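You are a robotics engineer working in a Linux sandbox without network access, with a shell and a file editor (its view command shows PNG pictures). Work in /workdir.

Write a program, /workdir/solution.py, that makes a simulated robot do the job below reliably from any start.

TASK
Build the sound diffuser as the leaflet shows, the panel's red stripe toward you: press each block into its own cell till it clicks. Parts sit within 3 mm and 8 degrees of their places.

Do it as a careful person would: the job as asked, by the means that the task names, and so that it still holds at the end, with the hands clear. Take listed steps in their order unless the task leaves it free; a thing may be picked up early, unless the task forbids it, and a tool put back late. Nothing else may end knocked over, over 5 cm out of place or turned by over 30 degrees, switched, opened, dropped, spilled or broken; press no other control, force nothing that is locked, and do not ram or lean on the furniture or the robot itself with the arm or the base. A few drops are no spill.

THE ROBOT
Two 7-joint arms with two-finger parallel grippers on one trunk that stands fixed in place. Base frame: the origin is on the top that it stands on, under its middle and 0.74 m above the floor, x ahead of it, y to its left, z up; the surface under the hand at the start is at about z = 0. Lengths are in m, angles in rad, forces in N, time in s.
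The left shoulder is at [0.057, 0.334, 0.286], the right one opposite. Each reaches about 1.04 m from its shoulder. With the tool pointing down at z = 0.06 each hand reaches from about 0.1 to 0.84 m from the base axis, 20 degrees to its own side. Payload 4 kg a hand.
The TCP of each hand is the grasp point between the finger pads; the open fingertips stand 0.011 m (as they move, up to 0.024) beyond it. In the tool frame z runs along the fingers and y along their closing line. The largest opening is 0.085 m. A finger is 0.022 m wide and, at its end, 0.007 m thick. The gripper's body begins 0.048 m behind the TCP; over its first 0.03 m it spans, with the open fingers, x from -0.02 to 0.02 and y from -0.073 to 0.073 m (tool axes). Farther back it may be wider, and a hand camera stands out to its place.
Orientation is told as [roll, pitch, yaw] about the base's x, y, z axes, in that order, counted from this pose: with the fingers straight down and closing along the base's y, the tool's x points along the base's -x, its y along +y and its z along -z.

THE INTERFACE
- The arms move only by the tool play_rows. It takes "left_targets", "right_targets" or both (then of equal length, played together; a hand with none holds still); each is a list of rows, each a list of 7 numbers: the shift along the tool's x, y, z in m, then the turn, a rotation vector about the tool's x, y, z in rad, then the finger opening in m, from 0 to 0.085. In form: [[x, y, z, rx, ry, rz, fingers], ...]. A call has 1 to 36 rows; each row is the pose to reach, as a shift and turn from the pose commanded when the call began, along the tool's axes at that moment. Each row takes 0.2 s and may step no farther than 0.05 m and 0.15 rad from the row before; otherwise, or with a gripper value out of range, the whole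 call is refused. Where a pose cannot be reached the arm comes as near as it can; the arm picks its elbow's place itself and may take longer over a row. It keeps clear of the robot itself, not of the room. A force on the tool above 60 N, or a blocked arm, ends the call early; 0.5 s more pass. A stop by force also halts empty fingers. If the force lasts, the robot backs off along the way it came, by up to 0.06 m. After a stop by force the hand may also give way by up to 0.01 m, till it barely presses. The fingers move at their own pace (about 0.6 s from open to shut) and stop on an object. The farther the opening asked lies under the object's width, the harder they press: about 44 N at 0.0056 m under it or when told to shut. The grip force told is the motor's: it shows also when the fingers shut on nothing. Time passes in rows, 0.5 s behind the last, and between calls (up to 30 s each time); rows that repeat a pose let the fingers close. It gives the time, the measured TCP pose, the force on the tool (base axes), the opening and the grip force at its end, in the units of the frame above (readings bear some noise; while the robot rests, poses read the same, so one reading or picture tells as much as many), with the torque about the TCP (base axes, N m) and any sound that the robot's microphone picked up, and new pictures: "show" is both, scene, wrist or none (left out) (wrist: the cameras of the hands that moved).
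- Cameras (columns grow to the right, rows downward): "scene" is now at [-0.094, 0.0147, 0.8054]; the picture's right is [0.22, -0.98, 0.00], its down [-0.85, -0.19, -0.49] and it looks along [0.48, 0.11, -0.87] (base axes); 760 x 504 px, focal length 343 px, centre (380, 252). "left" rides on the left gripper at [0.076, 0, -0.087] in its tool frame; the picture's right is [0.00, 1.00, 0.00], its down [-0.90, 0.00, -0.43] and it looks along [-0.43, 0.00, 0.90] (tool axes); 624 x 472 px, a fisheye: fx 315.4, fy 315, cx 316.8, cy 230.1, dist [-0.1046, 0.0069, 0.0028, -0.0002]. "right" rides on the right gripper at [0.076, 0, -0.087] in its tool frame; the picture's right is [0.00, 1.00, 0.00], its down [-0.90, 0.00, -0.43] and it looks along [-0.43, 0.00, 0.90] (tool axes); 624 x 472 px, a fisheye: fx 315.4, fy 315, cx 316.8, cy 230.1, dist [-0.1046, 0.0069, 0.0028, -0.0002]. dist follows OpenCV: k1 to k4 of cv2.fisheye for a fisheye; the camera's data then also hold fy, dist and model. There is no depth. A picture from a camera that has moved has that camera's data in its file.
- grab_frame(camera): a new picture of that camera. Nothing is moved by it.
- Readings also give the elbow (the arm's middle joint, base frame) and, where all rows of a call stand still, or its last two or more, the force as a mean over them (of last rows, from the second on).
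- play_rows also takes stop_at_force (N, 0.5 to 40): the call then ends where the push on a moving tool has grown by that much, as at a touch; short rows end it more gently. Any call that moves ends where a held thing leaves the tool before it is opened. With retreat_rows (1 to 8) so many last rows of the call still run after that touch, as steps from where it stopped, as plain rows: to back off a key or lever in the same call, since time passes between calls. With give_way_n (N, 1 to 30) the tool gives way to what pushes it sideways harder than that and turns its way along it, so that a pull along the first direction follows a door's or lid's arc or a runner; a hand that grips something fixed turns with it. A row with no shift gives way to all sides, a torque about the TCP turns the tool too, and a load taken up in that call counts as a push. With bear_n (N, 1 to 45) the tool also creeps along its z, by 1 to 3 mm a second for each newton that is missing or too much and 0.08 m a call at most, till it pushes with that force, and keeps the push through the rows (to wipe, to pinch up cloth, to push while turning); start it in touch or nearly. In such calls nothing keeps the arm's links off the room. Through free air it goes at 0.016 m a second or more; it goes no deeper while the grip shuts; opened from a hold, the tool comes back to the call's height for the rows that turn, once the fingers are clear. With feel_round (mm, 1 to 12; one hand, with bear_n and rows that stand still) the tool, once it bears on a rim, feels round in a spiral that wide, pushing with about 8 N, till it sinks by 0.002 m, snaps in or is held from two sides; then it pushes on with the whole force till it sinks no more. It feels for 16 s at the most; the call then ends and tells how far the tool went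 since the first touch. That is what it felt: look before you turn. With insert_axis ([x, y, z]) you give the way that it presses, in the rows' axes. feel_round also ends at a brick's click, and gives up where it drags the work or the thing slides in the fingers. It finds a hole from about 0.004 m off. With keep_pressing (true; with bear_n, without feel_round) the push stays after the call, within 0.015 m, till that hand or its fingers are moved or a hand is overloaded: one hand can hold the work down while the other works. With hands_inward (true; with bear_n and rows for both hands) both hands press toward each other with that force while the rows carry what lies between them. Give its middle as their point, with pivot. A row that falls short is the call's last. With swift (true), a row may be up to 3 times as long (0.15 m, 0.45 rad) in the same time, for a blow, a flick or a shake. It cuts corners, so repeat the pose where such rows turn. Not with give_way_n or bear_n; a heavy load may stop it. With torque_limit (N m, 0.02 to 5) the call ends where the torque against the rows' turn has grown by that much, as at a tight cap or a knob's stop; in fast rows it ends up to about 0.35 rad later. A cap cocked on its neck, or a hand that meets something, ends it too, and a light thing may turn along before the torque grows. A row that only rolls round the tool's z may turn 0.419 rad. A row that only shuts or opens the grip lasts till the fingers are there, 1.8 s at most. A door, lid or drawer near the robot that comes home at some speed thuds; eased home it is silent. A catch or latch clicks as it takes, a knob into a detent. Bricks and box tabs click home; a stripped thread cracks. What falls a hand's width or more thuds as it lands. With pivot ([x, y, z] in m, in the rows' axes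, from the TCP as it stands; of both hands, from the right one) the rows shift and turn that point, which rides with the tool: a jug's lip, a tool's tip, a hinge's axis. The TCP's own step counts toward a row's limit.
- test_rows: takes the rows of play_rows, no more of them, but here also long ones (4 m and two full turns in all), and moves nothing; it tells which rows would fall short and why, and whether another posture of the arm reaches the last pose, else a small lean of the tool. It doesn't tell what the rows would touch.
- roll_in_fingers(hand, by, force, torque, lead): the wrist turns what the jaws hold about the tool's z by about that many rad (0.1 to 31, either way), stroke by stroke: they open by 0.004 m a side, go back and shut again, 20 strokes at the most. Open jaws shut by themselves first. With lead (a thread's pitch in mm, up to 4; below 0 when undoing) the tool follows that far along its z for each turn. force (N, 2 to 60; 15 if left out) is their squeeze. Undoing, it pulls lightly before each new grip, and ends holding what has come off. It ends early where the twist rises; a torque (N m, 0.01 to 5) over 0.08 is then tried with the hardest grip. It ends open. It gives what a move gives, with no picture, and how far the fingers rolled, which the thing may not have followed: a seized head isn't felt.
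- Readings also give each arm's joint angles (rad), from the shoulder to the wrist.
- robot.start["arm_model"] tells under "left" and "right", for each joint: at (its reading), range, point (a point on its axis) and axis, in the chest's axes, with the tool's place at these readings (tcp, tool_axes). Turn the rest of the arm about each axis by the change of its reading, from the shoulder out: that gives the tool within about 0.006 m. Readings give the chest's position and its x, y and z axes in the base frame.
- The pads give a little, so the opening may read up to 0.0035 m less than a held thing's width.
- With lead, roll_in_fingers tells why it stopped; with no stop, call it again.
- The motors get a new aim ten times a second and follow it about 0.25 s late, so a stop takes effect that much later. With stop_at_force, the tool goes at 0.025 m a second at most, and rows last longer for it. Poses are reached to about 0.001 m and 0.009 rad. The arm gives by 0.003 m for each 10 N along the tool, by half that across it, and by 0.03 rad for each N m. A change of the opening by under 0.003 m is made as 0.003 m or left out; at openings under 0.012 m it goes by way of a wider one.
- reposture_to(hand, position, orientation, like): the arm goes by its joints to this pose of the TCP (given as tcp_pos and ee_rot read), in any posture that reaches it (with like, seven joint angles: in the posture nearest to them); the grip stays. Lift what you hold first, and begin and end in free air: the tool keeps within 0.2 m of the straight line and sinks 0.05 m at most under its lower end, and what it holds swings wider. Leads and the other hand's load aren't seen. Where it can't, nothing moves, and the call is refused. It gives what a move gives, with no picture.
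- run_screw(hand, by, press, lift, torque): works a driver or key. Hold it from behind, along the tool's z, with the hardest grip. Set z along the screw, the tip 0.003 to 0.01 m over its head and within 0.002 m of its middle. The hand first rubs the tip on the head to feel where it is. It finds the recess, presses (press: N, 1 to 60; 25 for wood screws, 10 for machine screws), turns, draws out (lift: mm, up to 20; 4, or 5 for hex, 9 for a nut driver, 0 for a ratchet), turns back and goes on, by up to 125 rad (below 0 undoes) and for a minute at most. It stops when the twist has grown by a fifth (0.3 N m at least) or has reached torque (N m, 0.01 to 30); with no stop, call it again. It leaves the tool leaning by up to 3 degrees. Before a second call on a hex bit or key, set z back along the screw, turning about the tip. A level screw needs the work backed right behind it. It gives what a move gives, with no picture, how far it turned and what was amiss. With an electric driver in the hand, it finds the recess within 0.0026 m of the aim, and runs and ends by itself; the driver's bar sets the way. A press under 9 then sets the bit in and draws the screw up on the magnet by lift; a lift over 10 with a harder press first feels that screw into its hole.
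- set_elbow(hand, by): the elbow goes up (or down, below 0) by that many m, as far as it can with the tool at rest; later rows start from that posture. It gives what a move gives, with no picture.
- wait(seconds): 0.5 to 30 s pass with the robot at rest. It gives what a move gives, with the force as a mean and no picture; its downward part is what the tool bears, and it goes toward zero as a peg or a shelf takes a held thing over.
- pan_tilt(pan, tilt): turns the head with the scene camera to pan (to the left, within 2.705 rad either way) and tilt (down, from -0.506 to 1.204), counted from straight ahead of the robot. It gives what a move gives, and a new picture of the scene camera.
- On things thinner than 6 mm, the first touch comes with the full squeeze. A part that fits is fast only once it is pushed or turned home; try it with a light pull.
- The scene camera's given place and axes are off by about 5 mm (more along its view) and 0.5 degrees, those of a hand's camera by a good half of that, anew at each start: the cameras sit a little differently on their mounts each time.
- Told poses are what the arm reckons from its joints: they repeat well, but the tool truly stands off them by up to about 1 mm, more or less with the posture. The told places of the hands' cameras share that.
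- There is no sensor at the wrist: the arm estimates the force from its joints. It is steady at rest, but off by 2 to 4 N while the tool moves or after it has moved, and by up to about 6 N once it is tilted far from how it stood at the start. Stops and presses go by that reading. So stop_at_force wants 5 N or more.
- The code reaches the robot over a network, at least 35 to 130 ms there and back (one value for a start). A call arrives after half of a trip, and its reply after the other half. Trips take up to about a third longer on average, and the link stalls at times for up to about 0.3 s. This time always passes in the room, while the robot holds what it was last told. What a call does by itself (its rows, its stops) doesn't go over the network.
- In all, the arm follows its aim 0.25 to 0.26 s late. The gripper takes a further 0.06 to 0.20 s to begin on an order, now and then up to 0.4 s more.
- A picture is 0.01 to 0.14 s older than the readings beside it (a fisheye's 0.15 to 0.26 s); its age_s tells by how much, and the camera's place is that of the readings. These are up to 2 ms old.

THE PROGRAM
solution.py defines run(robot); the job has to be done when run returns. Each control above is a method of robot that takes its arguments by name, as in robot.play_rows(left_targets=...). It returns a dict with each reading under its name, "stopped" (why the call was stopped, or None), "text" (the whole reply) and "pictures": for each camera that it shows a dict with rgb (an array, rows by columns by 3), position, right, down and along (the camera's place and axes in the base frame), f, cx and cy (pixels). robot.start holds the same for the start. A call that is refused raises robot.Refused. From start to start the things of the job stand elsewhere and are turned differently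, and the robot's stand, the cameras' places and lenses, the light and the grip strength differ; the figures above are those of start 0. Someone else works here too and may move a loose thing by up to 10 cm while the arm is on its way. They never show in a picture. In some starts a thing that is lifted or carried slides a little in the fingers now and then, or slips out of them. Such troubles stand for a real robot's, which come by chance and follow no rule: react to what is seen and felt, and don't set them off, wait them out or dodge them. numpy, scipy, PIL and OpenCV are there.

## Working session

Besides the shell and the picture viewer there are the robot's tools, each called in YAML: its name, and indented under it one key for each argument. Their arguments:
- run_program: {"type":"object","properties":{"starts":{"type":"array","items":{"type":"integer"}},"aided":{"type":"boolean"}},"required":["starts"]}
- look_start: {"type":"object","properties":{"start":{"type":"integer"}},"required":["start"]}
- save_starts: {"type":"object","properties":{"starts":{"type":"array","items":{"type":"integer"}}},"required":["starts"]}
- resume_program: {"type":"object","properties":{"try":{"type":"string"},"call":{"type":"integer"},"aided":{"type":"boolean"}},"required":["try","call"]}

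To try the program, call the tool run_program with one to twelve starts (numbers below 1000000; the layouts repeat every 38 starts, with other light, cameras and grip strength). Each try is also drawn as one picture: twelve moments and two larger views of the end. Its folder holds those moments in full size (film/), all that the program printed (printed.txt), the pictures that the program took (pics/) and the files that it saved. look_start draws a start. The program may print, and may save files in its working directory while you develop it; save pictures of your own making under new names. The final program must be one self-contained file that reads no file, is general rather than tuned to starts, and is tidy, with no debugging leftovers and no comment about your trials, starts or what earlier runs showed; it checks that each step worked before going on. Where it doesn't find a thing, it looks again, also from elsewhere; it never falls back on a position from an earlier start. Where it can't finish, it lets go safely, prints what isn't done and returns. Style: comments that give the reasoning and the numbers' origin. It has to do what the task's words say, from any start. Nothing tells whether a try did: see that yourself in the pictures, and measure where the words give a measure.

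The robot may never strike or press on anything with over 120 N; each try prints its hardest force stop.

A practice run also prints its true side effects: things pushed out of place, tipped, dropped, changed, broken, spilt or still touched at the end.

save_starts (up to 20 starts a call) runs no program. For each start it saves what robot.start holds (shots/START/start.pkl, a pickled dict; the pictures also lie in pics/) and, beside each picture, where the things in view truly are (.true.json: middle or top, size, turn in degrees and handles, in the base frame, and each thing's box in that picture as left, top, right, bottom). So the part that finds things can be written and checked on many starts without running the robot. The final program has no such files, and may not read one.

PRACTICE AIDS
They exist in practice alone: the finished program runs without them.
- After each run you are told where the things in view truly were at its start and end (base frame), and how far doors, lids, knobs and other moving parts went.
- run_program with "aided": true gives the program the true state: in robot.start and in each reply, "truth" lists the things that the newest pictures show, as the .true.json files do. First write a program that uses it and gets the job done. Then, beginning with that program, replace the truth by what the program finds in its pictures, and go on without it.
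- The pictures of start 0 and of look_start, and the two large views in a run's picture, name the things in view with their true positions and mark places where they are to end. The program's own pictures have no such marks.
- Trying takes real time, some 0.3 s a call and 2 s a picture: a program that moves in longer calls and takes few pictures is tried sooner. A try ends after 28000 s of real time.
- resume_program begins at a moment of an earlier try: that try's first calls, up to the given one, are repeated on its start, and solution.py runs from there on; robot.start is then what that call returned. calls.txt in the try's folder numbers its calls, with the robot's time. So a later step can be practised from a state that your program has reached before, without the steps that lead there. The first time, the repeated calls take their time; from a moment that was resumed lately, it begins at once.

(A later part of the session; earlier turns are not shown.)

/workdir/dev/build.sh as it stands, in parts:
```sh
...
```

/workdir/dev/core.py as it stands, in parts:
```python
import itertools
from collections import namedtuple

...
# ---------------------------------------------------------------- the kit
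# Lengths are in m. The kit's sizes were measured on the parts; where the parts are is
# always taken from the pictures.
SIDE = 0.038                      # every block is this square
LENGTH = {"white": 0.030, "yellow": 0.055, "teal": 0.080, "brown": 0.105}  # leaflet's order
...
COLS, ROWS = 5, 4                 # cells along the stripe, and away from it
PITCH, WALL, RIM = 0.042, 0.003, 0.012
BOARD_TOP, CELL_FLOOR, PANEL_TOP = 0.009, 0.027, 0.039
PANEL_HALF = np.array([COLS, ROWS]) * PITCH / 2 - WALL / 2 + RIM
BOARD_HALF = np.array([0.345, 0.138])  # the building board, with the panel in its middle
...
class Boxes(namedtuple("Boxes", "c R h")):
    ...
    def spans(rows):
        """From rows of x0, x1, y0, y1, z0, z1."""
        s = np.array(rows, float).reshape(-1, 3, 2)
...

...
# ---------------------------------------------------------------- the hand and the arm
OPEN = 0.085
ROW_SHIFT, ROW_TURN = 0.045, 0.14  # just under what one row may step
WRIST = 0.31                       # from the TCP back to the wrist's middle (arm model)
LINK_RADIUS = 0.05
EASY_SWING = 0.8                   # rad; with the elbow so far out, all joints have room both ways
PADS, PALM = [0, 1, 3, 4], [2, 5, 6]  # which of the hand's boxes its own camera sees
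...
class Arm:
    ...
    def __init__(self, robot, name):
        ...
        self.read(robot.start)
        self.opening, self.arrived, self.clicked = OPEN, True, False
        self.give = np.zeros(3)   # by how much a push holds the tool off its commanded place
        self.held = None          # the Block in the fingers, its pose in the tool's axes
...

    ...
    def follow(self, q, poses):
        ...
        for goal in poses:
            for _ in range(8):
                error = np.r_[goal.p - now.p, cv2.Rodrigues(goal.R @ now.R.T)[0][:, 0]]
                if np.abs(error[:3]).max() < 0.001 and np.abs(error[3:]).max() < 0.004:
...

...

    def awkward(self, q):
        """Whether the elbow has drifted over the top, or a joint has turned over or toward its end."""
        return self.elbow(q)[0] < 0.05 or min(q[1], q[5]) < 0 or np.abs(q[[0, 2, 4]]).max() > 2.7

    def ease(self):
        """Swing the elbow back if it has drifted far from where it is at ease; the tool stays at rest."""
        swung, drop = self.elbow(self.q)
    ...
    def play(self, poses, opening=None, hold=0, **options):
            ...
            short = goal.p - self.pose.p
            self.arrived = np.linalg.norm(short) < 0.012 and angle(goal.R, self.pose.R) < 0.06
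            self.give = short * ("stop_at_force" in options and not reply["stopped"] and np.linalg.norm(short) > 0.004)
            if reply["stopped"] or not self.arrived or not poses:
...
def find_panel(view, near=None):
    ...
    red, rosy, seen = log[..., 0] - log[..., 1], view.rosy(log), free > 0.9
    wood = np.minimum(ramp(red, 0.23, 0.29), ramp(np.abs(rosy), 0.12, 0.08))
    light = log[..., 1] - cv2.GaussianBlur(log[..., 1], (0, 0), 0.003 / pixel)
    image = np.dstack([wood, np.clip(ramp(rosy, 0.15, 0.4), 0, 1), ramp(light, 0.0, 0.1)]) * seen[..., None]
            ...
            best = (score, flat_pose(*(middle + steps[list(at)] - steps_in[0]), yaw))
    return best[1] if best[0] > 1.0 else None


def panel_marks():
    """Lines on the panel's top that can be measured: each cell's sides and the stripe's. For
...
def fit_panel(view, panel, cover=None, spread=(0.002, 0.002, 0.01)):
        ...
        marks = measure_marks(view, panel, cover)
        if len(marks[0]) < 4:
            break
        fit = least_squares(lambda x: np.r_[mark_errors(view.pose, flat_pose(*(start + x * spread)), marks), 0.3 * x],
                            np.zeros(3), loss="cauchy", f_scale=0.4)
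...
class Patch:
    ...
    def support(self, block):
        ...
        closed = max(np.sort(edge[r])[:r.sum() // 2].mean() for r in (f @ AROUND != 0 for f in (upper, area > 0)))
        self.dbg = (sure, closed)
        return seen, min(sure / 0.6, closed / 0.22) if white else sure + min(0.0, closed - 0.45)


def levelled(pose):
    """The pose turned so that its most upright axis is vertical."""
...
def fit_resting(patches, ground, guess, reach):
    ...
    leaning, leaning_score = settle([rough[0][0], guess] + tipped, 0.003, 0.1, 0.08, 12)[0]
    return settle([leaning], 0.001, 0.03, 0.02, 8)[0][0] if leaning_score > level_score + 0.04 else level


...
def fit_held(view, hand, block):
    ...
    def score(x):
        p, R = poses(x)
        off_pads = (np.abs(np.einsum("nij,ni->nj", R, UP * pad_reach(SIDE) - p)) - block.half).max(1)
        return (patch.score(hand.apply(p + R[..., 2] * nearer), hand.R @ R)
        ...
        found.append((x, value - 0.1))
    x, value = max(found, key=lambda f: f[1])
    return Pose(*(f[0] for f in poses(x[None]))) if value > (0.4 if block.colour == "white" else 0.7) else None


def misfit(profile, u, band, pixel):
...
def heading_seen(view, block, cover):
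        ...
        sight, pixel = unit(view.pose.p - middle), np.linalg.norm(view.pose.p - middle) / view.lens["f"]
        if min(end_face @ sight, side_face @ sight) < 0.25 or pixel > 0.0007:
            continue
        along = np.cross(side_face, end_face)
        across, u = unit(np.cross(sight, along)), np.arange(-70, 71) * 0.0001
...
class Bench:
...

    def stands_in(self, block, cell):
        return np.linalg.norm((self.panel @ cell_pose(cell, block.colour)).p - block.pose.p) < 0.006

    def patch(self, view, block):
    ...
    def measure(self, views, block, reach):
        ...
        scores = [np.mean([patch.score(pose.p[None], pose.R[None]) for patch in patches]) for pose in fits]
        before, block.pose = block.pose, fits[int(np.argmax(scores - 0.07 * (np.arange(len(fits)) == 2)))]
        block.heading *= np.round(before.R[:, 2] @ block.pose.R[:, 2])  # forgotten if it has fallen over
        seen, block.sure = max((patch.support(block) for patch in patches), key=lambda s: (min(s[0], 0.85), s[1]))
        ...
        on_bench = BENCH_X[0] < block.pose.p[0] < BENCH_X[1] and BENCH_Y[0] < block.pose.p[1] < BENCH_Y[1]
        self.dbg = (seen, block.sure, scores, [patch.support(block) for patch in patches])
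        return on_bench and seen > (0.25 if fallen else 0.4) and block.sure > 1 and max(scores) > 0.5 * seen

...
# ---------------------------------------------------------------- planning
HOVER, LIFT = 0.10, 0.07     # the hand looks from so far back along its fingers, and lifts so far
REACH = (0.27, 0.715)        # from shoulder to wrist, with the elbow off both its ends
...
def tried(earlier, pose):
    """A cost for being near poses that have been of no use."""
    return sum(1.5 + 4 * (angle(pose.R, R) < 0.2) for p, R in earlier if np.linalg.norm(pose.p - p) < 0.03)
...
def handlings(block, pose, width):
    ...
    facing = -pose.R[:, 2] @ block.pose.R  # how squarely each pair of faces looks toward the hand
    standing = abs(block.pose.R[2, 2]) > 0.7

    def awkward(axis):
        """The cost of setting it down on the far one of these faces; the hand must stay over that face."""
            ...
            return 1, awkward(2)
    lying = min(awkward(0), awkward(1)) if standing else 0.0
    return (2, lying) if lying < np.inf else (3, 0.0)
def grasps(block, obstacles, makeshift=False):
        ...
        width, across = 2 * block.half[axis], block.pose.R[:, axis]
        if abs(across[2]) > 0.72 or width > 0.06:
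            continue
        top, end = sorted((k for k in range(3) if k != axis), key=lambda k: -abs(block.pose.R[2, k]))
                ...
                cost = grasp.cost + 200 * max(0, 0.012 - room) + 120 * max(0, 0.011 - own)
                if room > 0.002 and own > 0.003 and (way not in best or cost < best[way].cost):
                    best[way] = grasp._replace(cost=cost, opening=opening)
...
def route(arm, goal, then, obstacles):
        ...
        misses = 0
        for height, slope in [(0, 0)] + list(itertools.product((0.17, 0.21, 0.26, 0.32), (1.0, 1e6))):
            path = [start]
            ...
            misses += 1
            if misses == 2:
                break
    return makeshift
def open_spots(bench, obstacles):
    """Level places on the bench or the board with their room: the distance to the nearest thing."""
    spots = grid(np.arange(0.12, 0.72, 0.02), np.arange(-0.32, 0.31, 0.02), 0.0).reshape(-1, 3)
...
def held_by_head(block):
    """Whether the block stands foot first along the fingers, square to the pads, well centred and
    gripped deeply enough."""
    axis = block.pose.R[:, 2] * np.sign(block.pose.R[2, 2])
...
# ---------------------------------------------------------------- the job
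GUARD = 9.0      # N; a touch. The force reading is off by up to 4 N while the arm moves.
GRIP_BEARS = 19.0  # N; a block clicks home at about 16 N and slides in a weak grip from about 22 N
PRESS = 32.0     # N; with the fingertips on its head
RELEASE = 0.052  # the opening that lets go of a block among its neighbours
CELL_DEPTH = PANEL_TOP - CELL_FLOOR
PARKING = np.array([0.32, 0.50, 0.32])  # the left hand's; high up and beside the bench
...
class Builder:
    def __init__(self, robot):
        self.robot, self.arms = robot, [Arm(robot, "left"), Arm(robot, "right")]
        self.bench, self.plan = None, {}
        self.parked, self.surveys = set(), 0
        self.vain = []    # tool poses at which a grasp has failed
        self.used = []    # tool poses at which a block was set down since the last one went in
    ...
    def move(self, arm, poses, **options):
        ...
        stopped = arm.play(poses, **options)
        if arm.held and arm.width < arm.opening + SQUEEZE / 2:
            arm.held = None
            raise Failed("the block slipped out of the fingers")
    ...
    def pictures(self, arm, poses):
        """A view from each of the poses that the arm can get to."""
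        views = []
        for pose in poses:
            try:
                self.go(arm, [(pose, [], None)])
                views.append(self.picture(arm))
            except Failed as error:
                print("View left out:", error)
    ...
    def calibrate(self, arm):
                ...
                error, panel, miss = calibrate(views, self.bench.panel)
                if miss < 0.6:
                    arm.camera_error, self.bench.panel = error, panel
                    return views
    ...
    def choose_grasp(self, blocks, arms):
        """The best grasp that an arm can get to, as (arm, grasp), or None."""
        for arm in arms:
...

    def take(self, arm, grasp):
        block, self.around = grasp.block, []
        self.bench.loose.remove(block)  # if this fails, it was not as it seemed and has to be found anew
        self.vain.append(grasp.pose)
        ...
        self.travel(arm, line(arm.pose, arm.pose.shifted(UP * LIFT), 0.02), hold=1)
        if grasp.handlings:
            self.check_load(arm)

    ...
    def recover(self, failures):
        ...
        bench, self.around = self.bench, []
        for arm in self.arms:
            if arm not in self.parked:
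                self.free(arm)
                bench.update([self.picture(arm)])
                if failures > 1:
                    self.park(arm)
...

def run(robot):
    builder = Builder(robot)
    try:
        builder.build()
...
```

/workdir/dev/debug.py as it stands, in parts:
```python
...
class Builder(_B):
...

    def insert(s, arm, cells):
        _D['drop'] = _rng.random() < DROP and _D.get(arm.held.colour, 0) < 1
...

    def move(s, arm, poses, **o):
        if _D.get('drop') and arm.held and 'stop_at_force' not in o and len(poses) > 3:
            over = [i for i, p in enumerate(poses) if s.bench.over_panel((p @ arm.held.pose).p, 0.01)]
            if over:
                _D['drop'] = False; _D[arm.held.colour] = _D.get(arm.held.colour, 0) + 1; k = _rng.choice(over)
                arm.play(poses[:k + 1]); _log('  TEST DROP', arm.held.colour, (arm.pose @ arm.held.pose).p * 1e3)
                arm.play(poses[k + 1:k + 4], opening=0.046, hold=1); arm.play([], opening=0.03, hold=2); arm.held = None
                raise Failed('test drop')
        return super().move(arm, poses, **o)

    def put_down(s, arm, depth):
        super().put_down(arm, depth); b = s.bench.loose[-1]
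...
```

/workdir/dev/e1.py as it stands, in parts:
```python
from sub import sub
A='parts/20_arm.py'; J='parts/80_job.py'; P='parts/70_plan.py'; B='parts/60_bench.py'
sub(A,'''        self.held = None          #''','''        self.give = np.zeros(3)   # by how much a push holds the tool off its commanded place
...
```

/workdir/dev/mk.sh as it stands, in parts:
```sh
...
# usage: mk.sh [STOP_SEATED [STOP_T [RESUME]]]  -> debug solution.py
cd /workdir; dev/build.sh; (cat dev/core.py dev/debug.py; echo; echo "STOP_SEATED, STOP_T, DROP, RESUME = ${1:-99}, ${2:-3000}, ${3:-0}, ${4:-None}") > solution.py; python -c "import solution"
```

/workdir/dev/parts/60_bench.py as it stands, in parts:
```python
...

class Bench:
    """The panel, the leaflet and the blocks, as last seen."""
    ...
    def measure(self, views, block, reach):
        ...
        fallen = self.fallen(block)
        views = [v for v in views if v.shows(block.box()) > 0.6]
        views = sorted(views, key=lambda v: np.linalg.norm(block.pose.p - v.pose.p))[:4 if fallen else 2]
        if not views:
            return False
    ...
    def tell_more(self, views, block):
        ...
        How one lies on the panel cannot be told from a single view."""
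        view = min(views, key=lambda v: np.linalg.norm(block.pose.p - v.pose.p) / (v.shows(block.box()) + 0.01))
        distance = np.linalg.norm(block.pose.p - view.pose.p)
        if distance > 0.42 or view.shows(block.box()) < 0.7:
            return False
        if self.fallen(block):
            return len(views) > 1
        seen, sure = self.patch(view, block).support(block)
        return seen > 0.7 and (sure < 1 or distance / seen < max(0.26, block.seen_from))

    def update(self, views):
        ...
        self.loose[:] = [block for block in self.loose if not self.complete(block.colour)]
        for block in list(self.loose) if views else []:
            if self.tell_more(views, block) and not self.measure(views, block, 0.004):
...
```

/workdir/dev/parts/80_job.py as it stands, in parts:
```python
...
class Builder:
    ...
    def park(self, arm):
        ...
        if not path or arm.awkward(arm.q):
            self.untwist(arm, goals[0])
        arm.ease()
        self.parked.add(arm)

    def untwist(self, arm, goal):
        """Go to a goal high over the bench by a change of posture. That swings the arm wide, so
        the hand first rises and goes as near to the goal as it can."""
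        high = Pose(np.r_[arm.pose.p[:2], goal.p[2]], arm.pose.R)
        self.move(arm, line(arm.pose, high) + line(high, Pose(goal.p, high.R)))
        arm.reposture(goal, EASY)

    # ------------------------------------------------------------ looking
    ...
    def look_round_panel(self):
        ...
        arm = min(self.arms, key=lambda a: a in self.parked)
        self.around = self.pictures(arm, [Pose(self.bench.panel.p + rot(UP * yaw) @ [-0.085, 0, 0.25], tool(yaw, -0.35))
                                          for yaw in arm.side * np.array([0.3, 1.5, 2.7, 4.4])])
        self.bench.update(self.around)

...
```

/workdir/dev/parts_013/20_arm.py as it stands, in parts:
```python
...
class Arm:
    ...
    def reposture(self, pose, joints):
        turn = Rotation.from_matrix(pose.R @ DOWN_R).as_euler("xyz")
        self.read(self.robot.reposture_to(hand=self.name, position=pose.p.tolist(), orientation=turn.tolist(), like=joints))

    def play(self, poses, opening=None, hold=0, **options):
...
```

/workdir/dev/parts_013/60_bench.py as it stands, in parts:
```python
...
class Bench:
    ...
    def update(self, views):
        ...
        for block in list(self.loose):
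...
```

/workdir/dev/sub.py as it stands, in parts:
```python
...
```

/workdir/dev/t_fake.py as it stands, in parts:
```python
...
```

```bash
cd /workdir/dev; python - <<'E'
from sub import sub
sub('parts/60_bench.py','''        views = [v for v in views if v.shows(block.box()) > 0.6]
        views = sorted(views, key=lambda v: np.linalg.norm(block.pose.p - v.pose.p))[:4 if fallen else 2]
''','''        views = best_views(views, block)[:4 if fallen else 2]
''')
sub('parts/60_bench.py','''        view = min(views, key=lambda v: np.linalg.norm(block.pose.p - v.pose.p) / (v.shows(block.box()) + 0.01))
        distance = np.linalg.norm(block.pose.p - view.pose.p)
        if distance > 0.42 or view.shows(block.box()) < 0.7:
            return False
        if self.fallen(block):
            return len(views) > 1
        seen, sure = self.patch(view, block).support(block)
''','''        views = best_views(views, block)
        distance = np.linalg.norm(block.pose.p - views[0].pose.p) if views else np.inf
        if distance > 0.42:  # from farther off a block is too small in the picture
            return False
        if self.fallen(block):
            return len(views) > 1
        seen, sure = self.patch(views[0], block).support(block)
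''')
sub('parts/60_bench.py','''class Bench:''','''def best_views(views, block):
    """The views that show most of the block; those from near by that show all of it come first."""
    shown = [(view.shows(block.box()), view) for view in views]
    shown = [(np.linalg.norm(block.pose.p - view.pose.p) / part, view) for part, view in shown if part > 0.6]
    return [view for _, view in sorted(shown, key=lambda entry: entry[0])]


class Bench:''')
sub('parts/60_bench.py',"for block in list(self.loose) if views else []:","for block in list(self.loose):")
E
./build.sh; cat > t_surv4.py <<'E'
"""first survey of each run: found vs truth"""
from dbgio import *
import sys,glob,time
for run in sys.argv[1:]:
    MM=metas(run); M=[m for m in MM if m['tag'] in('calib','survey') and m['state']['surveys']==0]; later=[m for m in MM if m['call']>M[-1]['call']][0]['state']
    B=mkbench(M[-1]); B.sheet=Pose(*later['sheet']); V=[mkview(m,later['arms'][m['arm']=='right']['err']) for m in M]
    t0=time.process_time(); B.update(V)
    T={tuple(np.round(t['centre'],2)):t for m in M for t in m['truth'] if 'block' in t['name']}
    E=[];out=[];used=set()
    for t in T.values():
        c=np.array(t['centre']); col=t['name'].split()[0]; K=[k for k in B.loose if k.colour==col and np.linalg.norm(k.pose.p-c)<.012]
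        if K: E.append(np.linalg.norm(K[0].pose.p-c)*1e3); used.add(K[0])
        else: out.append('MISS %s %s'%(col,c*1e3))
    out+=['EXTRA %s %s %.1f'%(k.colour,k.pose.p*1e3,k.sure) for k in B.loose if k not in used]
    print(run,len(T),len(B.loose),'err med %.1f max %.1f'%(np.median(E),max(E)),'cpu %.0f'%(time.process_time()-t0),*out,flush=True)
E
(python t_surv4.py $(cd ../runs; ls -d 014_*) > /tmp/a.out 2>&1 &) ; python t_surv4.py $(cd ../runs; ls -d 013_*) > /tmp/b.out 2>&1; cat /tmp/a.out /tmp/b.out | cut -c1-220
```

```text
Still running in the background as job /tmp/bash_jobs.1000/3528cc7e7dca (pid 6539).
```

```bash
cd /workdir/dev; cat /tmp/a.out /tmp/b.out | cut -c1-220; cat > t_round.py <<'E'
from core import *
import common
np.set_printoptions(precision=2,suppress=True,linewidth=170)
class R: start=common.load(0)
for name in('left','right'):
  a=Arm(R,name)
  for rad,h,lean in((.085,.25,-.35),(.06,.25,-.2),(.085,.21,-.35),(.04,.22,-.1),(0.02,.22,0)):
    row=[]
    for yaw in a.side*np.array([-.9,-.3,.3,.9,1.5,2.1,2.7,3.3,3.9,4.4,5.0]):
        p=Pose(np.array([.42,-.01,0])+rot(UP*yaw)@[-rad,0,h],tool(yaw,lean)); far,bend=a.stretch(p); row.append('%.2f/%.2f'%(far,bend))
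    cam=p@Pose(np.array([.076,0,-.087]),np.eye(3)); d=cam.p-[.42,-.01,.06]
    print(name[0],rad,h,lean,'slant %.0f d %.2f'%(np.degrees(np.arctan2(np.hypot(*d[:2]),d[2])),np.linalg.norm(d)),*row)
E
python t_round.py
```

```text
014_start55 16 17 err med 1.8 max 4.1 cpu 25 EXTRA brown [752.7 -78.3  28. ] 1.8
014_start56 16 17 err med 1.3 max 2.6 cpu 87 EXTRA brown [760.8 -91.6  28. ] 1.9
014_start57 16 17 err med 1.1 max 5.5 cpu 81 EXTRA brown [ 736.  -100.7   61.5] 1.9
014_start58 16 17 err med 1.6 max 2.6 cpu 49 EXTRA brown [ 775.5 -103.1   27.6] 1.9
014_start59 16 17 err med 2.4 max 3.8 cpu 23 EXTRA brown [753.5 -77.3  28. ] 1.7
014_start60 16 17 err med 1.9 max 6.6 cpu 98 EXTRA brown [752.3 -86.6  28. ] 1.8
014_start61 16 17 err med 2.1 max 3.7 cpu 55 EXTRA brown [ 733.5 -102.3   61.5] 1.8
014_start62 16 17 err med 1.5 max 2.8 cpu 90 EXTRA brown [764.8 -62.1  28. ] 1.9
013_start45 16 17 err med 1.5 max 2.6 cpu 44 EXTRA brown [782.5 -90.6  24.5] 1.9
013_start46 16 17 err med 1.3 max 2.7 cpu 42 EXTRA brown [ 764.5 -109.9   28. ] 1.9
013_start47 16 17 err med 2.1 max 3.4 cpu 33 EXTRA brown [ 751.6 -108.    28. ] 1.6
013_start48 16 17 err med 1.9 max 3.5 cpu 73 EXTRA brown [ 737.2 -100.1   61.5] 1.7
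013_start49 16 17 err med 1.2 max 2.5 cpu 80 EXTRA brown [ 744.2 -100.8   28. ] 1.8
013_start50 16 17 err med 3.2 max 5.7 cpu 46 EXTRA brown [776.4 -95.   26.6] 1.9
013_start51 16 17 err med 2.0 max 3.4 cpu 119 EXTRA brown [ 733.9 -101.    61.5] 1.7
013_start52 16 17 err med 1.9 max 5.2 cpu 42 EXTRA brown [737.4 -97.5  61.5] 1.9
013_start53 16 17 err med 1.5 max 3.1 cpu 72 EXTRA brown [752.1 -96.8  28. ] 1.9
l 0.085 0.25 -0.35 slant 37 d 0.31 0.40/0.98 0.42/1.27 0.51/1.54 0.61/1.76 0.69/1.97 0.73/2.20 0.73/2.17 0.68/1.82 0.60/1.45 0.52/1.15 0.43/0.94
l 0.06 0.25 -0.2 slant 30 d 0.30 0.47/1.17 0.48/1.30 0.53/1.47 0.59/1.62 0.64/1.75 0.67/1.83 0.67/1.79 0.64/1.64 0.59/1.42 0.53/1.26 0.48/1.15
l 0.085 0.21 -0.35 slant 42 d 0.28 0.38/0.89 0.40/1.19 0.49/1.46 0.59/1.68 0.67/1.88 0.72/2.05 0.72/2.01 0.67/1.72 0.59/1.35 0.50/1.06 0.41/0.84
l 0.04 0.22 -0.1 slant 27 d 0.27 0.49/1.23 0.50/1.29 0.53/1.38 0.57/1.47 0.60/1.54 0.62/1.58 0.62/1.55 0.60/1.47 0.56/1.36 0.53/1.28 0.50/1.23
l 0.02 0.22 0 slant 21 d 0.27 0.54/1.37 0.54/1.37 0.55/1.38 0.56/1.39 0.57/1.41 0.57/1.41 0.57/1.41 0.57/1.41 0.56/1.39 0.55/1.38 0.54/1.37
r 0.085 0.25 -0.35 slant 37 d 0.31 0.39/0.97 0.41/1.26 0.49/1.53 0.59/1.74 0.67/1.94 0.72/2.10 0.72/2.08 0.67/1.80 0.59/1.44 0.51/1.15 0.42/0.93
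r 0.06 0.25 -0.2 slant 30 d 0.30 0.45/1.16 0.46/1.28 0.51/1.45 0.57/1.60 0.63/1.73 0.66/1.79 0.66/1.76 0.63/1.62 0.58/1.41 0.52/1.25 0.47/1.14
r 0.085 0.21 -0.35 slant 42 d 0.28 0.37/0.88 0.39/1.18 0.47/1.45 0.58/1.66 0.66/1.85 0.70/1.99 0.71/1.96 0.66/1.70 0.58/1.35 0.49/1.06 0.40/0.83
r 0.04 0.22 -0.1 slant 27 d 0.27 0.48/1.22 0.49/1.27 0.51/1.36 0.55/1.45 0.59/1.52 0.60/1.55 0.61/1.53 0.59/1.45 0.55/1.35 0.52/1.27 0.49/1.21
r 0.02 0.22 0 slant 21 d 0.27 0.53/1.35 0.53/1.36 0.54/1.36 0.55/1.38 0.56/1.39 0.56/1.40 0.56/1.40 0.56/1.39 0.55/1.38 0.54/1.37 0.53/1.36
```

```bash
cd /workdir/dev; python - <<'E'
from sub import sub
sub('parts/80_job.py','''        self.around = self.pictures(arm, [Pose(self.bench.panel.p + rot(UP * yaw) @ [-0.085, 0, 0.25], tool(yaw, -0.35))
                                          for yaw in arm.side * np.array([0.3, 1.5, 2.7, 4.4])])
''','''        self.around = self.pictures(arm, [Pose(self.bench.panel.p + rot(UP * yaw) @ [-0.06, 0, 0.23], tool(yaw, -0.2))
                                          for yaw in arm.side * np.array([0.1, 1.5, 3.0, 4.4])])
''')
sub('parts/80_job.py','''            self.untwist(arm, goals[0])
''','''            self.untwist(arm, goals)
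''')
sub('parts/80_job.py','''    def untwist(self, arm, goal):
        """Go to a goal high over the bench by a change of posture. That swings the arm wide, so
        the hand first rises and goes as near to the goal as it can."""
        high = Pose(np.r_[arm.pose.p[:2], goal.p[2]], arm.pose.R)
        self.move(arm, line(arm.pose, high) + line(high, Pose(goal.p, high.R)))
        arm.reposture(goal, EASY)
''','''    def untwist(self, arm, goals):
        """Go to one of the goals, which differ only in yaw, by a change of posture. That swings the
        arm wide, so the hand first rises and goes as near to them as it can."""
        high = Pose(np.r_[arm.pose.p[:2], goals[0].p[2]], arm.pose.R)
        self.move(arm, line(arm.pose, high) + line(high, Pose(goals[0].p, high.R)))
        if not any(arm.reposture(goal, EASY) for goal in goals):
            raise Failed(f"the {arm.name} arm cannot change its posture")
''')
sub('parts/20_arm.py','''        turn = Rotation.from_matrix(pose.R @ DOWN_R).as_euler("xyz")
        self.read(self.robot.reposture_to(hand=self.name, position=pose.p.tolist(), orientation=turn.tolist(), like=joints))
''','''        """Go to the pose in the posture nearest to these joint angles; tells whether there was a way."""
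        turn = Rotation.from_matrix(pose.R @ DOWN_R).as_euler("xyz").tolist()
        try:
            self.read(self.robot.reposture_to(hand=self.name, position=pose.p.tolist(), orientation=turn, like=joints))
        except self.robot.Refused:
            return False
        return True
''')
sub('t_fake.py','''            if fl:
''','''            if fl is None and st<8:
                b=s.B.bench; fl=1e-9+BOARD_TOP*bool((np.abs(b.panel.inv().apply((poses[-1]@arm.held.pose).p)[:2])<BOARD_HALF).all())
            if fl:
''')
sub('t_fake.py','''core.heading_seen=''','''MSG=[]
core.print=lambda *a:MSG.append(' '.join(map(str,a)))
core.heading_seen=''')
sub('t_fake.py','''    try: b.build()''','''    MSG.clear()
    try: b.build(); b.look_round_panel(); b.park(b.arms[0]); b.parked={b.arms[0]}; b.look_round_panel()''')
sub('t_fake.py','''time.process_time()-b.t0),flush=True)''','''time.process_time()-b.t0),{m[-40:]:MSG.count(m) for m in MSG},flush=True)''')
E
./build.sh; cat /tmp/b.out | tail -1; (python t_fake.py $(seq 0 2 37) > /tmp/f0.out 2>&1 &); (python t_fake.py $(seq 1 2 37) > /tmp/f1.out 2>&1 &); sleep 400; cat /tmp/f0.out /tmp/f1.out | cut -c1-220
```

```text
013_start53 16 17 err med 1.5 max 3.1 cpu 72 EXTRA brown [752.1 -96.8  28. ] 1.9
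   !! falls short right [ 0.32 -0.5   0.32]
   !! falls short right [ 0.32 -0.5   0.32]
0 seated 16 takes 28 parks 14 pics 104 rep 5 elb 24 calls 376 t 999 cpu 12 {}
2 seated 16 takes 34 parks 11 pics 121 rep 4 elb 30 calls 434 t 1118 cpu 31 {}
4 seated 17 takes 35 parks 6 pics 109 rep 2 elb 29 calls 422 t 1049 cpu 22 {}
6 seated 17 takes 35 parks 10 pics 109 rep 4 elb 38 calls 431 t 1134 cpu 20 {}
   !! falls short right [ 0.31  -0.458  0.32 ]
8 seated 17 takes 36 parks 7 pics 116 rep 4 elb 37 calls 442 t 1141 cpu 20 {}
   !! falls short right [ 0.32 -0.5   0.32]
10 seated 17 takes 35 parks 6 pics 110 rep 3 elb 33 calls 422 t 1060 cpu 16 {}
   !! falls short right [ 0.32 -0.5   0.32]
12 seated 16 takes 35 parks 15 pics 125 rep 6 elb 25 calls 445 t 1162 cpu 14 {}
   !! falls short right [ 0.32 -0.5   0.32]
14 seated 17 takes 40 parks 8 pics 126 rep 4 elb 34 calls 476 t 1206 cpu 26 {}
   !! falls short right [ 0.32 -0.5   0.32]
16 seated 16 takes 29 parks 10 pics 106 rep 2 elb 30 calls 375 t 966 cpu 9 {}
18 seated 17 takes 37 parks 8 pics 116 rep 4 elb 28 calls 443 t 1116 cpu 15 {}
   !! falls short right [ 0.3   -0.059  0.32 ]
20 seated 16 takes 35 parks 13 pics 125 rep 5 elb 30 calls 447 t 1169 cpu 17 {}
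22 seated 17 takes 38 parks 5 pics 121 rep 2 elb 35 calls 455 t 1140 cpu 13 {}
   !! falls short right [ 0.32 -0.5   0.32]
24 seated 16 takes 33 parks 14 pics 118 rep 5 elb 31 calls 425 t 1112 cpu 12 {}
   !! falls short right [0.183 0.112 0.177]
   !! falls short right [ 0.357 -0.123  0.278]
   !! falls short right [ 0.331 -0.186  0.32 ]
26 seated 15 takes 32 parks 12 pics 123 rep 2 elb 40 calls 409 t 1081 cpu 18 {'in: the right arm was stopped on its way': 1, 'View left out: no way for the right arm': 4, 'ut: the right arm was stopped on its way': 1}
28 seated 17 takes 37 parks 7 pics 115 rep 3 elb 27 calls 443 t 1087 cpu 13 {}
30 seated 17 takes 40 parks 9 pics 124 rep 5 elb 32 calls 477 t 1207 cpu 20 {}
   !! falls short right [ 0.31  -0.457  0.32 ]
32 seated 16 takes 33 parks 10 pics 118 rep 2 elb 34 calls 417 t 1080 cpu 13 {}
34 seated 16 takes 38 parks 9 pics 133 rep 3 elb 41 calls 471 t 1202 cpu 15 {}
   !! falls short left [0.48  0.2   0.056]
   !! falls short left [0.48  0.2   0.056]
36 seated 17 takes 37 parks 7 pics 116 rep 4 elb 29 calls 450 t 1136 cpu 16 {'ain: the left arm was stopped on its way': 1}
   !! falls short right [ 0.328 -0.457  0.32 ]
1 seated 17 takes 36 parks 9 pics 112 rep 4 elb 35 calls 434 t 1106 cpu 26 {}
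3 seated 17 takes 33 parks 9 pics 103 rep 4 elb 26 calls 407 t 1022 cpu 15 {}
5 seated 16 takes 33 parks 12 pics 119 rep 3 elb 35 calls 419 t 1082 cpu 18 {}
7 seated 17 takes 36 parks 7 pics 113 rep 4 elb 34 calls 432 t 1089 cpu 21 {}
9 seated 16 takes 31 parks 13 pics 114 rep 4 elb 36 calls 407 t 1076 cpu 12 {}
11 seated 16 takes 32 parks 10 pics 116 rep 3 elb 38 calls 415 t 1092 cpu 11 {}
13 seated 16 takes 35 parks 10 pics 125 rep 3 elb 32 calls 448 t 1166 cpu 29 {}
   !! falls short left [0.662 0.089 0.098]
   !! falls short left [0.662 0.089 0.099]
15 seated 17 takes 36 parks 9 pics 114 rep 4 elb 37 calls 442 t 1139 cpu 21 {'ain: the left arm was stopped on its way': 1}
17 seated 17 takes 38 parks 9 pics 118 rep 3 elb 31 calls 454 t 1143 cpu 20 {}
   !! falls short right [ 0.32 -0.5   0.32]
19 seated 17 takes 39 parks 8 pics 122 rep 4 elb 29 calls 470 t 1192 cpu 33 {}
   !! falls short left [0.287 0.323 0.32 ]
21 seated 16 takes 34 parks 15 pics 121 rep 6 elb 28 calls 437 t 1145 cpu 18 {}
23 seated 16 takes 31 parks 10 pics 112 rep 4 elb 28 calls 399 t 1029 cpu 18 {}
25 seated 17 takes 38 parks 6 pics 118 rep 3 elb 43 calls 459 t 1181 cpu 16 {}
   !! falls short right [ 0.32 -0.5   0.32]
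27 seated 17 takes 38 parks 10 pics 119 rep 6 elb 34 calls 467 t 1216 cpu 28 {}
29 seated 17 takes 36 parks 6 pics 112 rep 4 elb 31 calls 435 t 1097 cpu 25 {}
31 seated 17 takes 39 parks 10 pics 123 rep 3 elb 37 calls 467 t 1181 cpu 16 {}
33 seated 16 takes 32 parks 12 pics 115 rep 3 elb 35 calls 408 t 1056 cpu 11 {}
```

```bash
cd /workdir/dev; tail -n 2 /tmp/f1.out /tmp/b.out | cut -c1-150; python - <<'E'
from sub import sub
sub('parts/80_job.py','''        views = []
        for pose in poses:
            try:
                self.go(arm, [(pose, [], None)])
''','''        views = []
        for pose in poses:
            try:
                self.straighten(arm)
                self.go(arm, [(pose, [], None)])
''')
sub('parts/80_job.py','''        for arm in self.arms:
            if arm.awkward(arm.q):
                self.park(arm)
        arm = self.fetch(colour)
''','''        for arm in self.arms:
            self.straighten(arm)
        arm = self.fetch(colour)
''')
sub('parts/80_job.py','''    def untwist(self, arm, goals):''','''    def straighten(self, arm):
        """An empty arm that has wound itself up takes an easy posture again, at its parking place."""
        if arm.awkward(arm.q):
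            self.park(arm)

    def untwist(self, arm, goals):''')
E
./build.sh; awk 'length>120{print FILENAME":"FNR": "length}' parts/*.py | wc -l; awk 'length>120{print FILENAME":"FNR": "$0}' parts/*.py | cut -c7-; python -m pyflakes core.py 2>&1 | head; python -m black --version; python -m pycodestyle --version
```

```text
==> /tmp/f1.out <==
35 seated 16 takes 30 parks 12 pics 110 rep 6 elb 30 calls 407 t 1108 cpu 19 {}
37 seated 16 takes 32 parks 13 pics 115 rep 3 elb 32 calls 410 t 1067 cpu 14 {}

==> /tmp/b.out <==
013_start53 16 17 err med 1.5 max 3.1 cpu 72 EXTRA brown [752.1 -96.8  28. ] 1.9
013_start54 16 17 err med 1.9 max 3.9 cpu 138 EXTRA brown [736.5 -87.1  28. ] 1.9
15
30_view.py:93:         plain = np.minimum.reduce([ramp(np.abs(rosy - 0.03), 0.12, 0.08), ramp(red, -0.17, -0.10), ramp(red, 0.28, 0.22)])
40_blocks.py:160:     standing, lying = (next((pose for pose, _ in rough if (abs(pose.R[2, 2]) > 0.7) == up), guess) for up in (True, False))
40_blocks.py:238:         strip = lambda shear: middle + np.linspace(-0.012, 0.012, 25)[:, None, None] * (along + shear * across) + u[:, None] * across
60_bench.py:45:         return self.loose + [Block(colour, self.panel @ cell_pose(cell, colour)) for cell, colour in self.seated.items()]
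60_bench.py:56:         low = Boxes.spans([[-1, 1, -1, 1, -0.1, 0], [-px, px, -0.065, 0.065, 0, 0.02], [-0.065, 0.065, -py, py, 0, 0.02]])
60_bench.py:75:         return Patch(view, block.colour, block.pose.p, Boxes.join([self.fixtures(), view.arms] + cover), Boxes.join(twins))
60_bench.py:149:                     if self.over_panel(block.pose.p, 0.012) == (height > PANEL_TOP) and self.measure(views, block, 0.012):
70_plan.py:48:     return np.linalg.norm(pose.p - arm.pose.p) + 0.15 * angle(pose.R, arm.pose.R) + 3 * max(0, -arm.side * pose.p[1] - 0.08)
70_plan.py:120:     return Boxes.join([hand_boxes(arm.width), arm.held.box()] if arm.held else [hand_boxes(OPEN), hand_boxes(arm.width)])
70_plan.py:153:                 top = min(height, *(end.p[2] + slope * (np.linalg.norm(pose.p[:2] - end.p[:2]) + 1e-5) for end in (start, goal)))
70_plan.py:192:     ways = list(zip((block.pose.R * np.sign(block.pose.R[2])).T, (1, 1, 2 if block.foot_toward(-UP) else 0))) + [(UP, 3)]
80_job.py:145:             views += self.pictures(arm, [Pose(p + shift * [1, arm.side, 1], tool(yaw, pitch)) for *p, yaw, pitch in places])
80_job.py:237:         arm.held = Block(block.colour, Pose((square @ (pose.p - pads) + pads) * [1, 0, 1], square @ pose.R), block.heading)
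80_job.py:283:             ways = [(seat_pose(bench.panel, cell, block, quarter), (cell, quarter)) for cell in cells for quarter in range(4)]
80_job.py:424:         missing = {colour: n - list(self.bench.seated.values() if self.bench else []).count(colour) for colour, n in COUNT.items()}
python3.13: No module named pyflakes
python3.13: No module named black
python3.13: No module named pycodestyle
```

```bash
cd /workdir/dev; cp -r parts parts_014; python - <<'E'
from sub import sub
G,A,V,B,L,N,P,J=('parts/'+f+'.py' for f in('10_geom','20_arm','30_view','40_blocks','50_leaflet','60_bench','70_plan','80_job'))
sub(G,'''import itertools
from collections''','''"""Build the sound diffuser: press every block into the panel's cell that the leaflet shows for it.

1. The head camera finds the panel. Each hand camera is then calibrated on the panel's grid of cells,
   because the mounting error that it is told with is larger than a block's play in its cell.
2. The hand cameras look over the bench. They read the plan from the leaflet and find the blocks, by
   fitting boxes of the known sizes to colours and edges.
3. The colours are done in the leaflet's order, from the shortest blocks to the tallest. A block goes in
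   foot first, held by its head, so one that lies is first stood up at a free place and taken again.
4. The hand looks again just before each grasp, and once more over the cell to see how the block sits
   in the fingers. It goes down till it touches and presses till the click is heard.
5. When a step fails, the hand is freed, the bench is looked over again and the work goes on from what
   is seen. That covers blocks that have been moved, have slipped or have fallen on the panel.

Lengths are in m, angles in rad and forces in N; places are in the base frame unless told otherwise.
"""
import itertools
from collections''')
sub(G,'''# Lengths are in m. The kit's sizes were measured on the parts; where the parts are is
# always taken from the pictures.
''','''# The kit's sizes were measured in close pictures of the parts. Where the parts are is always
# taken from the pictures.
''')
sub(G,'''PITCH, WALL, RIM = 0.042, 0.003, 0.012
BOARD_TOP, CELL_FLOOR, PANEL_TOP = 0.009, 0.027, 0.039
''','''PITCH, WALL, RIM = 0.042, 0.003, 0.012                  # so a block has 0.5 mm of play each way
BOARD_TOP, CELL_FLOOR, PANEL_TOP = 0.009, 0.027, 0.039  # heights over the bench
''')
sub(G,'''        """From rows of x0, x1, y0, y1, z0, z1."""''','''        """Boxes along the axes, from rows of x0, x1, y0, y1, z0, z1."""''')

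sub(A,'''OPEN = 0.085
''','''OPEN = 0.085                       # the fingers' widest opening
''')
sub(A,'''LINK_RADIUS = 0.05
''','''LINK_RADIUS = 0.05                 # the links' thickness in the pictures, rounded up
''')
sub(A,'''        self.opening, self.arrived, self.clicked = OPEN, True, False
''','''        self.opening = OPEN       # the opening last asked
        self.arrived = True       # whether the last move reached its goal
        self.clicked = False      # whether a click has been heard since this was last reset
''')
sub(A,'''            for _ in range(8):
                error''','''            for _ in range(8):  # damped least squares, to the accuracy of the arm itself
                error''')
sub(A,'''        """Swing the elbow back if it has drifted far from where it is at ease; the tool stays at rest."""''','''        """Swing the elbow back if it has drifted 0.3 rad or more from its ease; the tool stays at rest."""''')
sub(A,'''            self.arrived = np.linalg.norm(short) < 0.012 and angle(goal.R, self.pose.R) < 0.06
''','''            # A light push holds the tool off by some mm; farther off, the pose was out of reach.
            self.arrived = np.linalg.norm(short) < 0.012 and angle(goal.R, self.pose.R) < 0.06
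''')

sub(V,'''        plain = np.minimum.reduce([ramp(np.abs(rosy - 0.03), 0.12, 0.08), ramp(red, -0.17, -0.10), ramp(red, 0.28, 0.22)])
''','''        plain = np.minimum.reduce([ramp(np.abs(rosy - 0.03), 0.12, 0.08),
                                   ramp(red, -0.17, -0.10), ramp(red, 0.28, 0.22)])
''')
sub(V,'''    wood = np.minimum(ramp(red, 0.23, 0.29), ramp(np.abs(rosy), 0.12, 0.08))
''','''    wood = np.minimum(ramp(red, 0.23, 0.29), ramp(np.abs(rosy), 0.12, 0.08))  # redder than the board
''')
sub(V,'''    return best[1] if best[0] > 1.0 else None


def panel_marks''','''    return best[1] if best[0] > 1.0 else None  # a full match scores 2 or more


def panel_marks''')
sub(V,'''        if len(marks[0]) < 4:
            break
''','''        if len(marks[0]) < 4:  # too few for three unknowns
            break
        # A mark is good to about 0.4 mm; the robust loss drops those that have caught another line.
''')

sub(B,'''        self.dbg = (sure, closed)
''','''        # Scaled so that 1 lies between what blocks give and what sunlit or stained patches give.
''')
sub(B,'''    standing, lying = (next((pose for pose, _ in rough if (abs(pose.R[2, 2]) > 0.7) == up), guess) for up in (True, False))
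''','''    standing, lying = (next((pose for pose, _ in rough if stands(pose) == up), guess) for up in (True, False))
''')
sub(B,'''def levelled(pose):''','''def stands(pose):
    """Whether a block at this pose is nearer to standing than to lying."""
    return abs(pose.R[2, 2]) > 0.7


def levelled(pose):''')
sub(P,'''    standing = abs(block.pose.R[2, 2]) > 0.7

    def awkward''','''
    def awkward''')
sub(P,'''min(awkward(0), awkward(1)) if standing else 0.0''','''min(awkward(0), awkward(1)) if stands(block.pose) else 0.0''')
sub(B,'''    return settle([leaning], 0.001, 0.03, 0.02, 8)[0][0] if leaning_score > level_score + 0.04 else level
''','''    # Two more free angles always fit a little better, so leaning has to win by a margin.
    return settle([leaning], 0.001, 0.03, 0.02, 8)[0][0] if leaning_score > level_score + 0.04 else level
''')
sub(B,'''        p, R = poses(x)
        off_pads''','''        """The fit, less a little for having moved and much for being where the pads cannot hold it."""
        p, R = poses(x)
        off_pads''')
sub(B,'''    x, value = max(found, key=lambda f: f[1])
    return Pose(*(f[0] for f in poses(x[None]))) if value > (0.4 if block.colour == "white" else 0.7) else None
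''','''    x, value = max(found, key=lambda f: f[1])
    needed = 0.4 if block.colour == "white" else 0.7  # under half of a full score; white has only its edges
    return Pose(*(f[0] for f in poses(x[None]))) if value > needed else None
''')
sub(B,'''        if min(end_face @ sight, side_face @ sight) < 0.25 or pixel > 0.0007:
            continue
''','''        if min(end_face @ sight, side_face @ sight) < 0.25 or pixel > 0.0007:  # the chamfer needs 3 pixels
            continue
''')
sub(B,'''        strip = lambda shear: middle + np.linspace(-0.012, 0.012, 25)[:, None, None] * (along + shear * across) + u[:, None] * across
''','''        lengths = np.linspace(-0.012, 0.012, 25)[:, None, None]
        strip = lambda shear: middle + lengths * (along + shear * across) + u[:, None] * across
''')

sub(N,'''        return self.loose + [Block(colour, self.panel @ cell_pose(cell, colour)) for cell, colour in self.seated.items()]
''','''        return self.loose + [Block(c, self.panel @ cell_pose(cell, c)) for cell, c in self.seated.items()]
''')
sub(N,'''        low = Boxes.spans([[-1, 1, -1, 1, -0.1, 0], [-px, px, -0.065, 0.065, 0, 0.02], [-0.065, 0.065, -py, py, 0, 0.02]])
''','''        low = Boxes.spans([[-1, 1, -1, 1, -0.1, 0],
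                           [-px, px, -0.065, 0.065, 0, 0.02], [-0.065, 0.065, -py, py, 0, 0.02]])
''')
sub(N,'''        return Patch(view, block.colour, block.pose.p, Boxes.join([self.fixtures(), view.arms] + cover), Boxes.join(twins))
''','''        return Patch(view, block.colour, block.pose.p,
                     Boxes.join([self.fixtures(), view.arms] + cover), Boxes.join(twins))
''')
sub(N,'''        self.dbg = (seen, block.sure, scores, [patch.support(block) for patch in patches])
''','''        # Seated blocks hide much of one that has fallen among them.
''')
sub(N,'''        before, block.pose = block.pose, fits[int(np.argmax(scores - 0.07 * (np.arange(len(fits)) == 2)))]
''','''        handicaps = np.array([0.0, 0.0, 0.07])[:len(fits)]  # a free fit always scores a little higher
        before, block.pose = block.pose, fits[int(np.argmax(scores - handicaps))]
''')
sub(N,'''    def stands_in(self, block, cell):
''','''    def stands_in(self, block, cell):
        """Whether the block is in that cell; one that rests on its walls is 12 mm too high."""
''')
sub(N,'''                    if self.over_panel(block.pose.p, 0.012) == (height > PANEL_TOP) and self.measure(views, block, 0.012):
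''','''                    possible = self.over_panel(block.pose.p, 0.012) == (height > PANEL_TOP)
                    if possible and self.measure(views, block, 0.012):
''')

sub(P,'''HOVER, LIFT = 0.10, 0.07 ''','''# Choices are ranked by a cost, in which 1 m of the hand's travel counts 1. The other weights are set so
# that a few mm of missing room, or a joint close to its end, outweigh a detour across the bench.
HOVER, LIFT = 0.10, 0.07 ''')
sub(P,'''    return np.linalg.norm(pose.p - arm.pose.p) + 0.15 * angle(pose.R, arm.pose.R) + 3 * max(0, -arm.side * pose.p[1] - 0.08)
''','''    crossing = max(0, -arm.side * pose.p[1] - 0.08)
    return np.linalg.norm(pose.p - arm.pose.p) + 0.15 * angle(pose.R, arm.pose.R) + 3 * crossing
''')
sub(P,'''    """A cost for being near poses that have been of no use."""''','''    """A cost for being near poses that have been of no use; over 4 for the very same pose."""''')
sub(P,'''        if abs(across[2]) > 0.72 or width > 0.06:
''','''        if abs(across[2]) > 0.72 or width > 0.06:  # the jaws close within 46 degrees of level, with room
''')
sub(P,'''                if room > 0.002 and own > 0.003 and''','''                # Seen from near by, a block's place is good to about 2 mm.
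                if room > 0.002 and own > 0.003 and''')
sub(P,'''    return Boxes.join([hand_boxes(arm.width), arm.held.box()] if arm.held else [hand_boxes(OPEN), hand_boxes(arm.width)])
''','''    return Boxes.join([hand_boxes(arm.width), arm.held.box() if arm.held else hand_boxes(OPEN)])
''')
sub(P,'''        for height, slope in [(0, 0)]''','''        # Straight at first, then ever higher, rising at 45 degrees or sheer.
        for height, slope in [(0, 0)]''')
sub(P,'''                top = min(height, *(end.p[2] + slope * (np.linalg.norm(pose.p[:2] - end.p[:2]) + 1e-5) for end in (start, goal)))
''','''                top = min(height, *(end.p[2] + slope * (np.linalg.norm(pose.p[:2] - end.p[:2]) + 1e-5)
                                    for end in (start, goal)))
''')
sub(P,'''            if misses == 2:
''','''            if misses == 2:  # a higher path will not suit the joints any better
''')
sub(P,'''    """Level places on the bench or the board with their room: the distance to the nearest thing."""''','''    """Places on the bench or the board, with their distances to the nearest thing and to the board's edge."""''')
sub(P,'''    ways = list(zip((block.pose.R * np.sign(block.pose.R[2])).T, (1, 1, 2 if block.foot_toward(-UP) else 0))) + [(UP, 3)]
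''','''    faces = (block.pose.R * np.sign(block.pose.R[2])).T
    ways = [*zip(faces, (1, 1, 2 if block.foot_toward(-UP) else 0)), (UP, 3)]
''')
sub(P,'''    """Whether the block stands foot first along the fingers, square to the pads, well centred and
    gripped deeply enough."""''','''    """Whether the block stands foot first along the fingers (within the 15 degrees that the hand can
    make up for), square to the pads, centred within their width and gripped 7 mm deep or more."""''')

sub(J,'''GUARD = 9.0      # N; a touch. The force reading is off by up to 4 N while the arm moves.
GRIP_BEARS = 19.0  # N; a block clicks home at about 16 N and slides in a weak grip from about 22 N
PRESS = 32.0     # N; with the fingertips on its head
RELEASE = 0.052  # the opening that lets go of a block among its neighbours
''','''GUARD = 9.0        # N; a touch. The force reading is off by up to 4 N while the arm moves.
GRIP_BEARS = 19.0  # N; a block clicks home at about 16 N and slides in a weak grip from about 22 N
PRESS = 32.0       # N; with the fingertips on its head. Push fits take 30 N at the most.
RELEASE = 0.052    # the opening that lets go of a block among its neighbours: 7 mm each side
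''')
sub(J,'''        self.bench, self.plan = None, {}
        self.parked, self.surveys = set(), 0
''','''        self.bench, self.plan = None, {}      # the plan holds each cell's colour
        self.parked, self.surveys = set(), 0  # the arms out of the way; how often the bench was looked over
''')
sub(J,'''        if arm.held and arm.width < arm.opening + SQUEEZE / 2:
''','''        if arm.held and arm.width < arm.opening + SQUEEZE / 2:  # only empty fingers get to the opening asked
''')
sub(J,'''                if miss < 0.6:
''','''                if miss < 0.6:  # mm; about a pixel
''')
sub(J,'''            views += self.pictures(arm, [Pose(p + shift * [1, arm.side, 1], tool(yaw, pitch)) for *p, yaw, pitch in places])
''','''            poses = [Pose(p + shift * [1, arm.side, 1], tool(yaw, pitch)) for *p, yaw, pitch in places]
            views += self.pictures(arm, poses)
''')
sub(J,'''        """The best grasp that an arm can get to, as (arm, grasp), or None."""''','''        """The best grasp that an arm can get to, as (arm, grasp), or None. Doubtful blocks come last, and
        a grasp that has failed is tried again only if nothing else is left."""''')
sub(J,'''            if choice and np.linalg.norm(backed(choice[1].pose).p - arm.pose.p) < 0.04 \\
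                    and angle(choice[1].pose.R, arm.pose.R) < 0.45:
''','''            if (choice and np.linalg.norm(backed(choice[1].pose).p - arm.pose.p) < 0.04
                    and angle(choice[1].pose.R, arm.pose.R) < 0.45):  # much the same grasp
''')
sub(J,'''    def take(self, arm, grasp):
''','''    def take(self, arm, grasp):
        """Go down on the block, check by the opening that it is gripped, and lift it."""
''')
sub(J,'''        arm.held = Block(block.colour, Pose((square @ (pose.p - pads) + pads) * [1, 0, 1], square @ pose.R), block.heading)
''','''        gripped = Pose((square @ (pose.p - pads) + pads) * [1, 0, 1], square @ pose.R)
        arm.held = Block(block.colour, gripped, block.heading)
''')
sub(J,'''        if grasp.handlings:
''','''        if grasp.handlings:  # where it is set down depends on how it hangs
''')
sub(J,'''            ways = [(seat_pose(bench.panel, cell, block, quarter), (cell, quarter)) for cell in cells for quarter in range(4)]
''','''            ways = [(seat_pose(bench.panel, cell, block, quarter), (cell, quarter))
                    for cell, quarter in itertools.product(cells, range(4))]
''')
sub(J,'''        missing = {colour: n - list(self.bench.seated.values() if self.bench else []).count(colour) for colour, n in COUNT.items()}
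        if any(missing.values()):
            print("Not done. Blocks still to press in:", {colour: n for colour, n in missing.items() if n})
''','''        missing = Counter(COUNT) - Counter(self.bench.seated.values() if self.bench else [])
        if missing:
            print("Not done. Blocks still to press in:", dict(missing))
''')
sub(G,'from collections import namedtuple','from collections import Counter, namedtuple')
sub(J,'''def run(robot):
''','''def run(robot):
    """Build the diffuser; whatever happens, end with the hands empty and clear."""
''')
E
for f in parts/*.py; do python - "$f" <<'E'
import sys
f=sys.argv[1]; s=open(f).read().strip('\n'); open(f,'w').write(s+('\n' if f.endswith('job.py') else '\n\n\n'))
E
done; ./build.sh; awk 'length>120{print FNR": "$0}' core.py; python - <<'E'
import ast,sys
src=open('/workdir/dev/core.py').read(); t=ast.parse(src)
import collections,re
names=collections.Counter(re.findall(r'[A-Za-z_]\w*',re.sub(r'#.*','',src)))
defs=[n.name for n in ast.walk(t) if isinstance(n,(ast.FunctionDef,ast.ClassDef))]+[x.id for n in t.body if isinstance(n,ast.Assign) for x in ast.walk(n.targets[0]) if isinstance(x,ast.Name)]
print('unused',[d for d in defs if names[d]<2]); print(len(src.splitlines()),'lines', re.findall(r'\n{4,}',src), 'dbg' in src)
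E
python t_fake.py 4 | cut -c1-200
```

```text
unused ['__matmul__']
1796 lines [] False
4 seated 17 takes 35 parks 6 pics 109 rep 2 elb 29 calls 422 t 1049 cpu 22 {}
```

```bash
cd /workdir/dev; cp debug.py debug_panel.py; python - <<'E'
import re
s=open('debug.py').read()
a=s.index("    def insert(s, arm, cells):"); b=s.index("    def put_down(s, arm, depth):")
s=s[:a]+'''    def move(s, arm, poses, **o):
        if DROP and arm.held and 'stop_at_force' not in o and len(poses) > 3 and _rng.random() < DROP and _D.get(arm.held.colour, 0) < 2:
            _D[arm.held.colour] = _D.get(arm.held.colour, 0) + 1; k = _rng.integers(1, len(poses))
            s.parked.discard(arm); arm.play(poses[:k + 1]); _log('  TEST DROP', arm.held.colour, (arm.pose @ arm.held.pose).p * 1e3)
            w = arm.width
            arm.play(poses[k + 1:k + 4], opening=min(OPEN, w + 0.008), hold=1); arm.play([], opening=w - 0.008, hold=2); arm.held = None
            raise Failed('test drop')
        return super().move(arm, poses, **o)

'''+s[b:]
open('debug.py','w').write(s)
E
python - <<'E'
import sys; sys.path.insert(0,'/workdir/dev')
import common,core,cv2,numpy as np
from core import *
orig=cv2.minMaxLoc; best=[0]
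def f(a): r=orig(a); best[0]=max(best[0],r[1]); return r
core.cv2.minMaxLoc=f
out=[]
for s in range(0,38,5):
    best[0]=0; st=common.load(s); find_panel(View(st['pictures']['scene'])); out.append(round(best[0],2))
print(out)
E
./mk.sh 99 4000 0.15 && tail -1 ../solution.py
```

```text
[1.86, 1.79, 1.64, 2.12, 2.11, 1.39, 1.15, 1.97]
STOP_SEATED, STOP_T, DROP, RESUME = 99, 4000, 0.15, None
```

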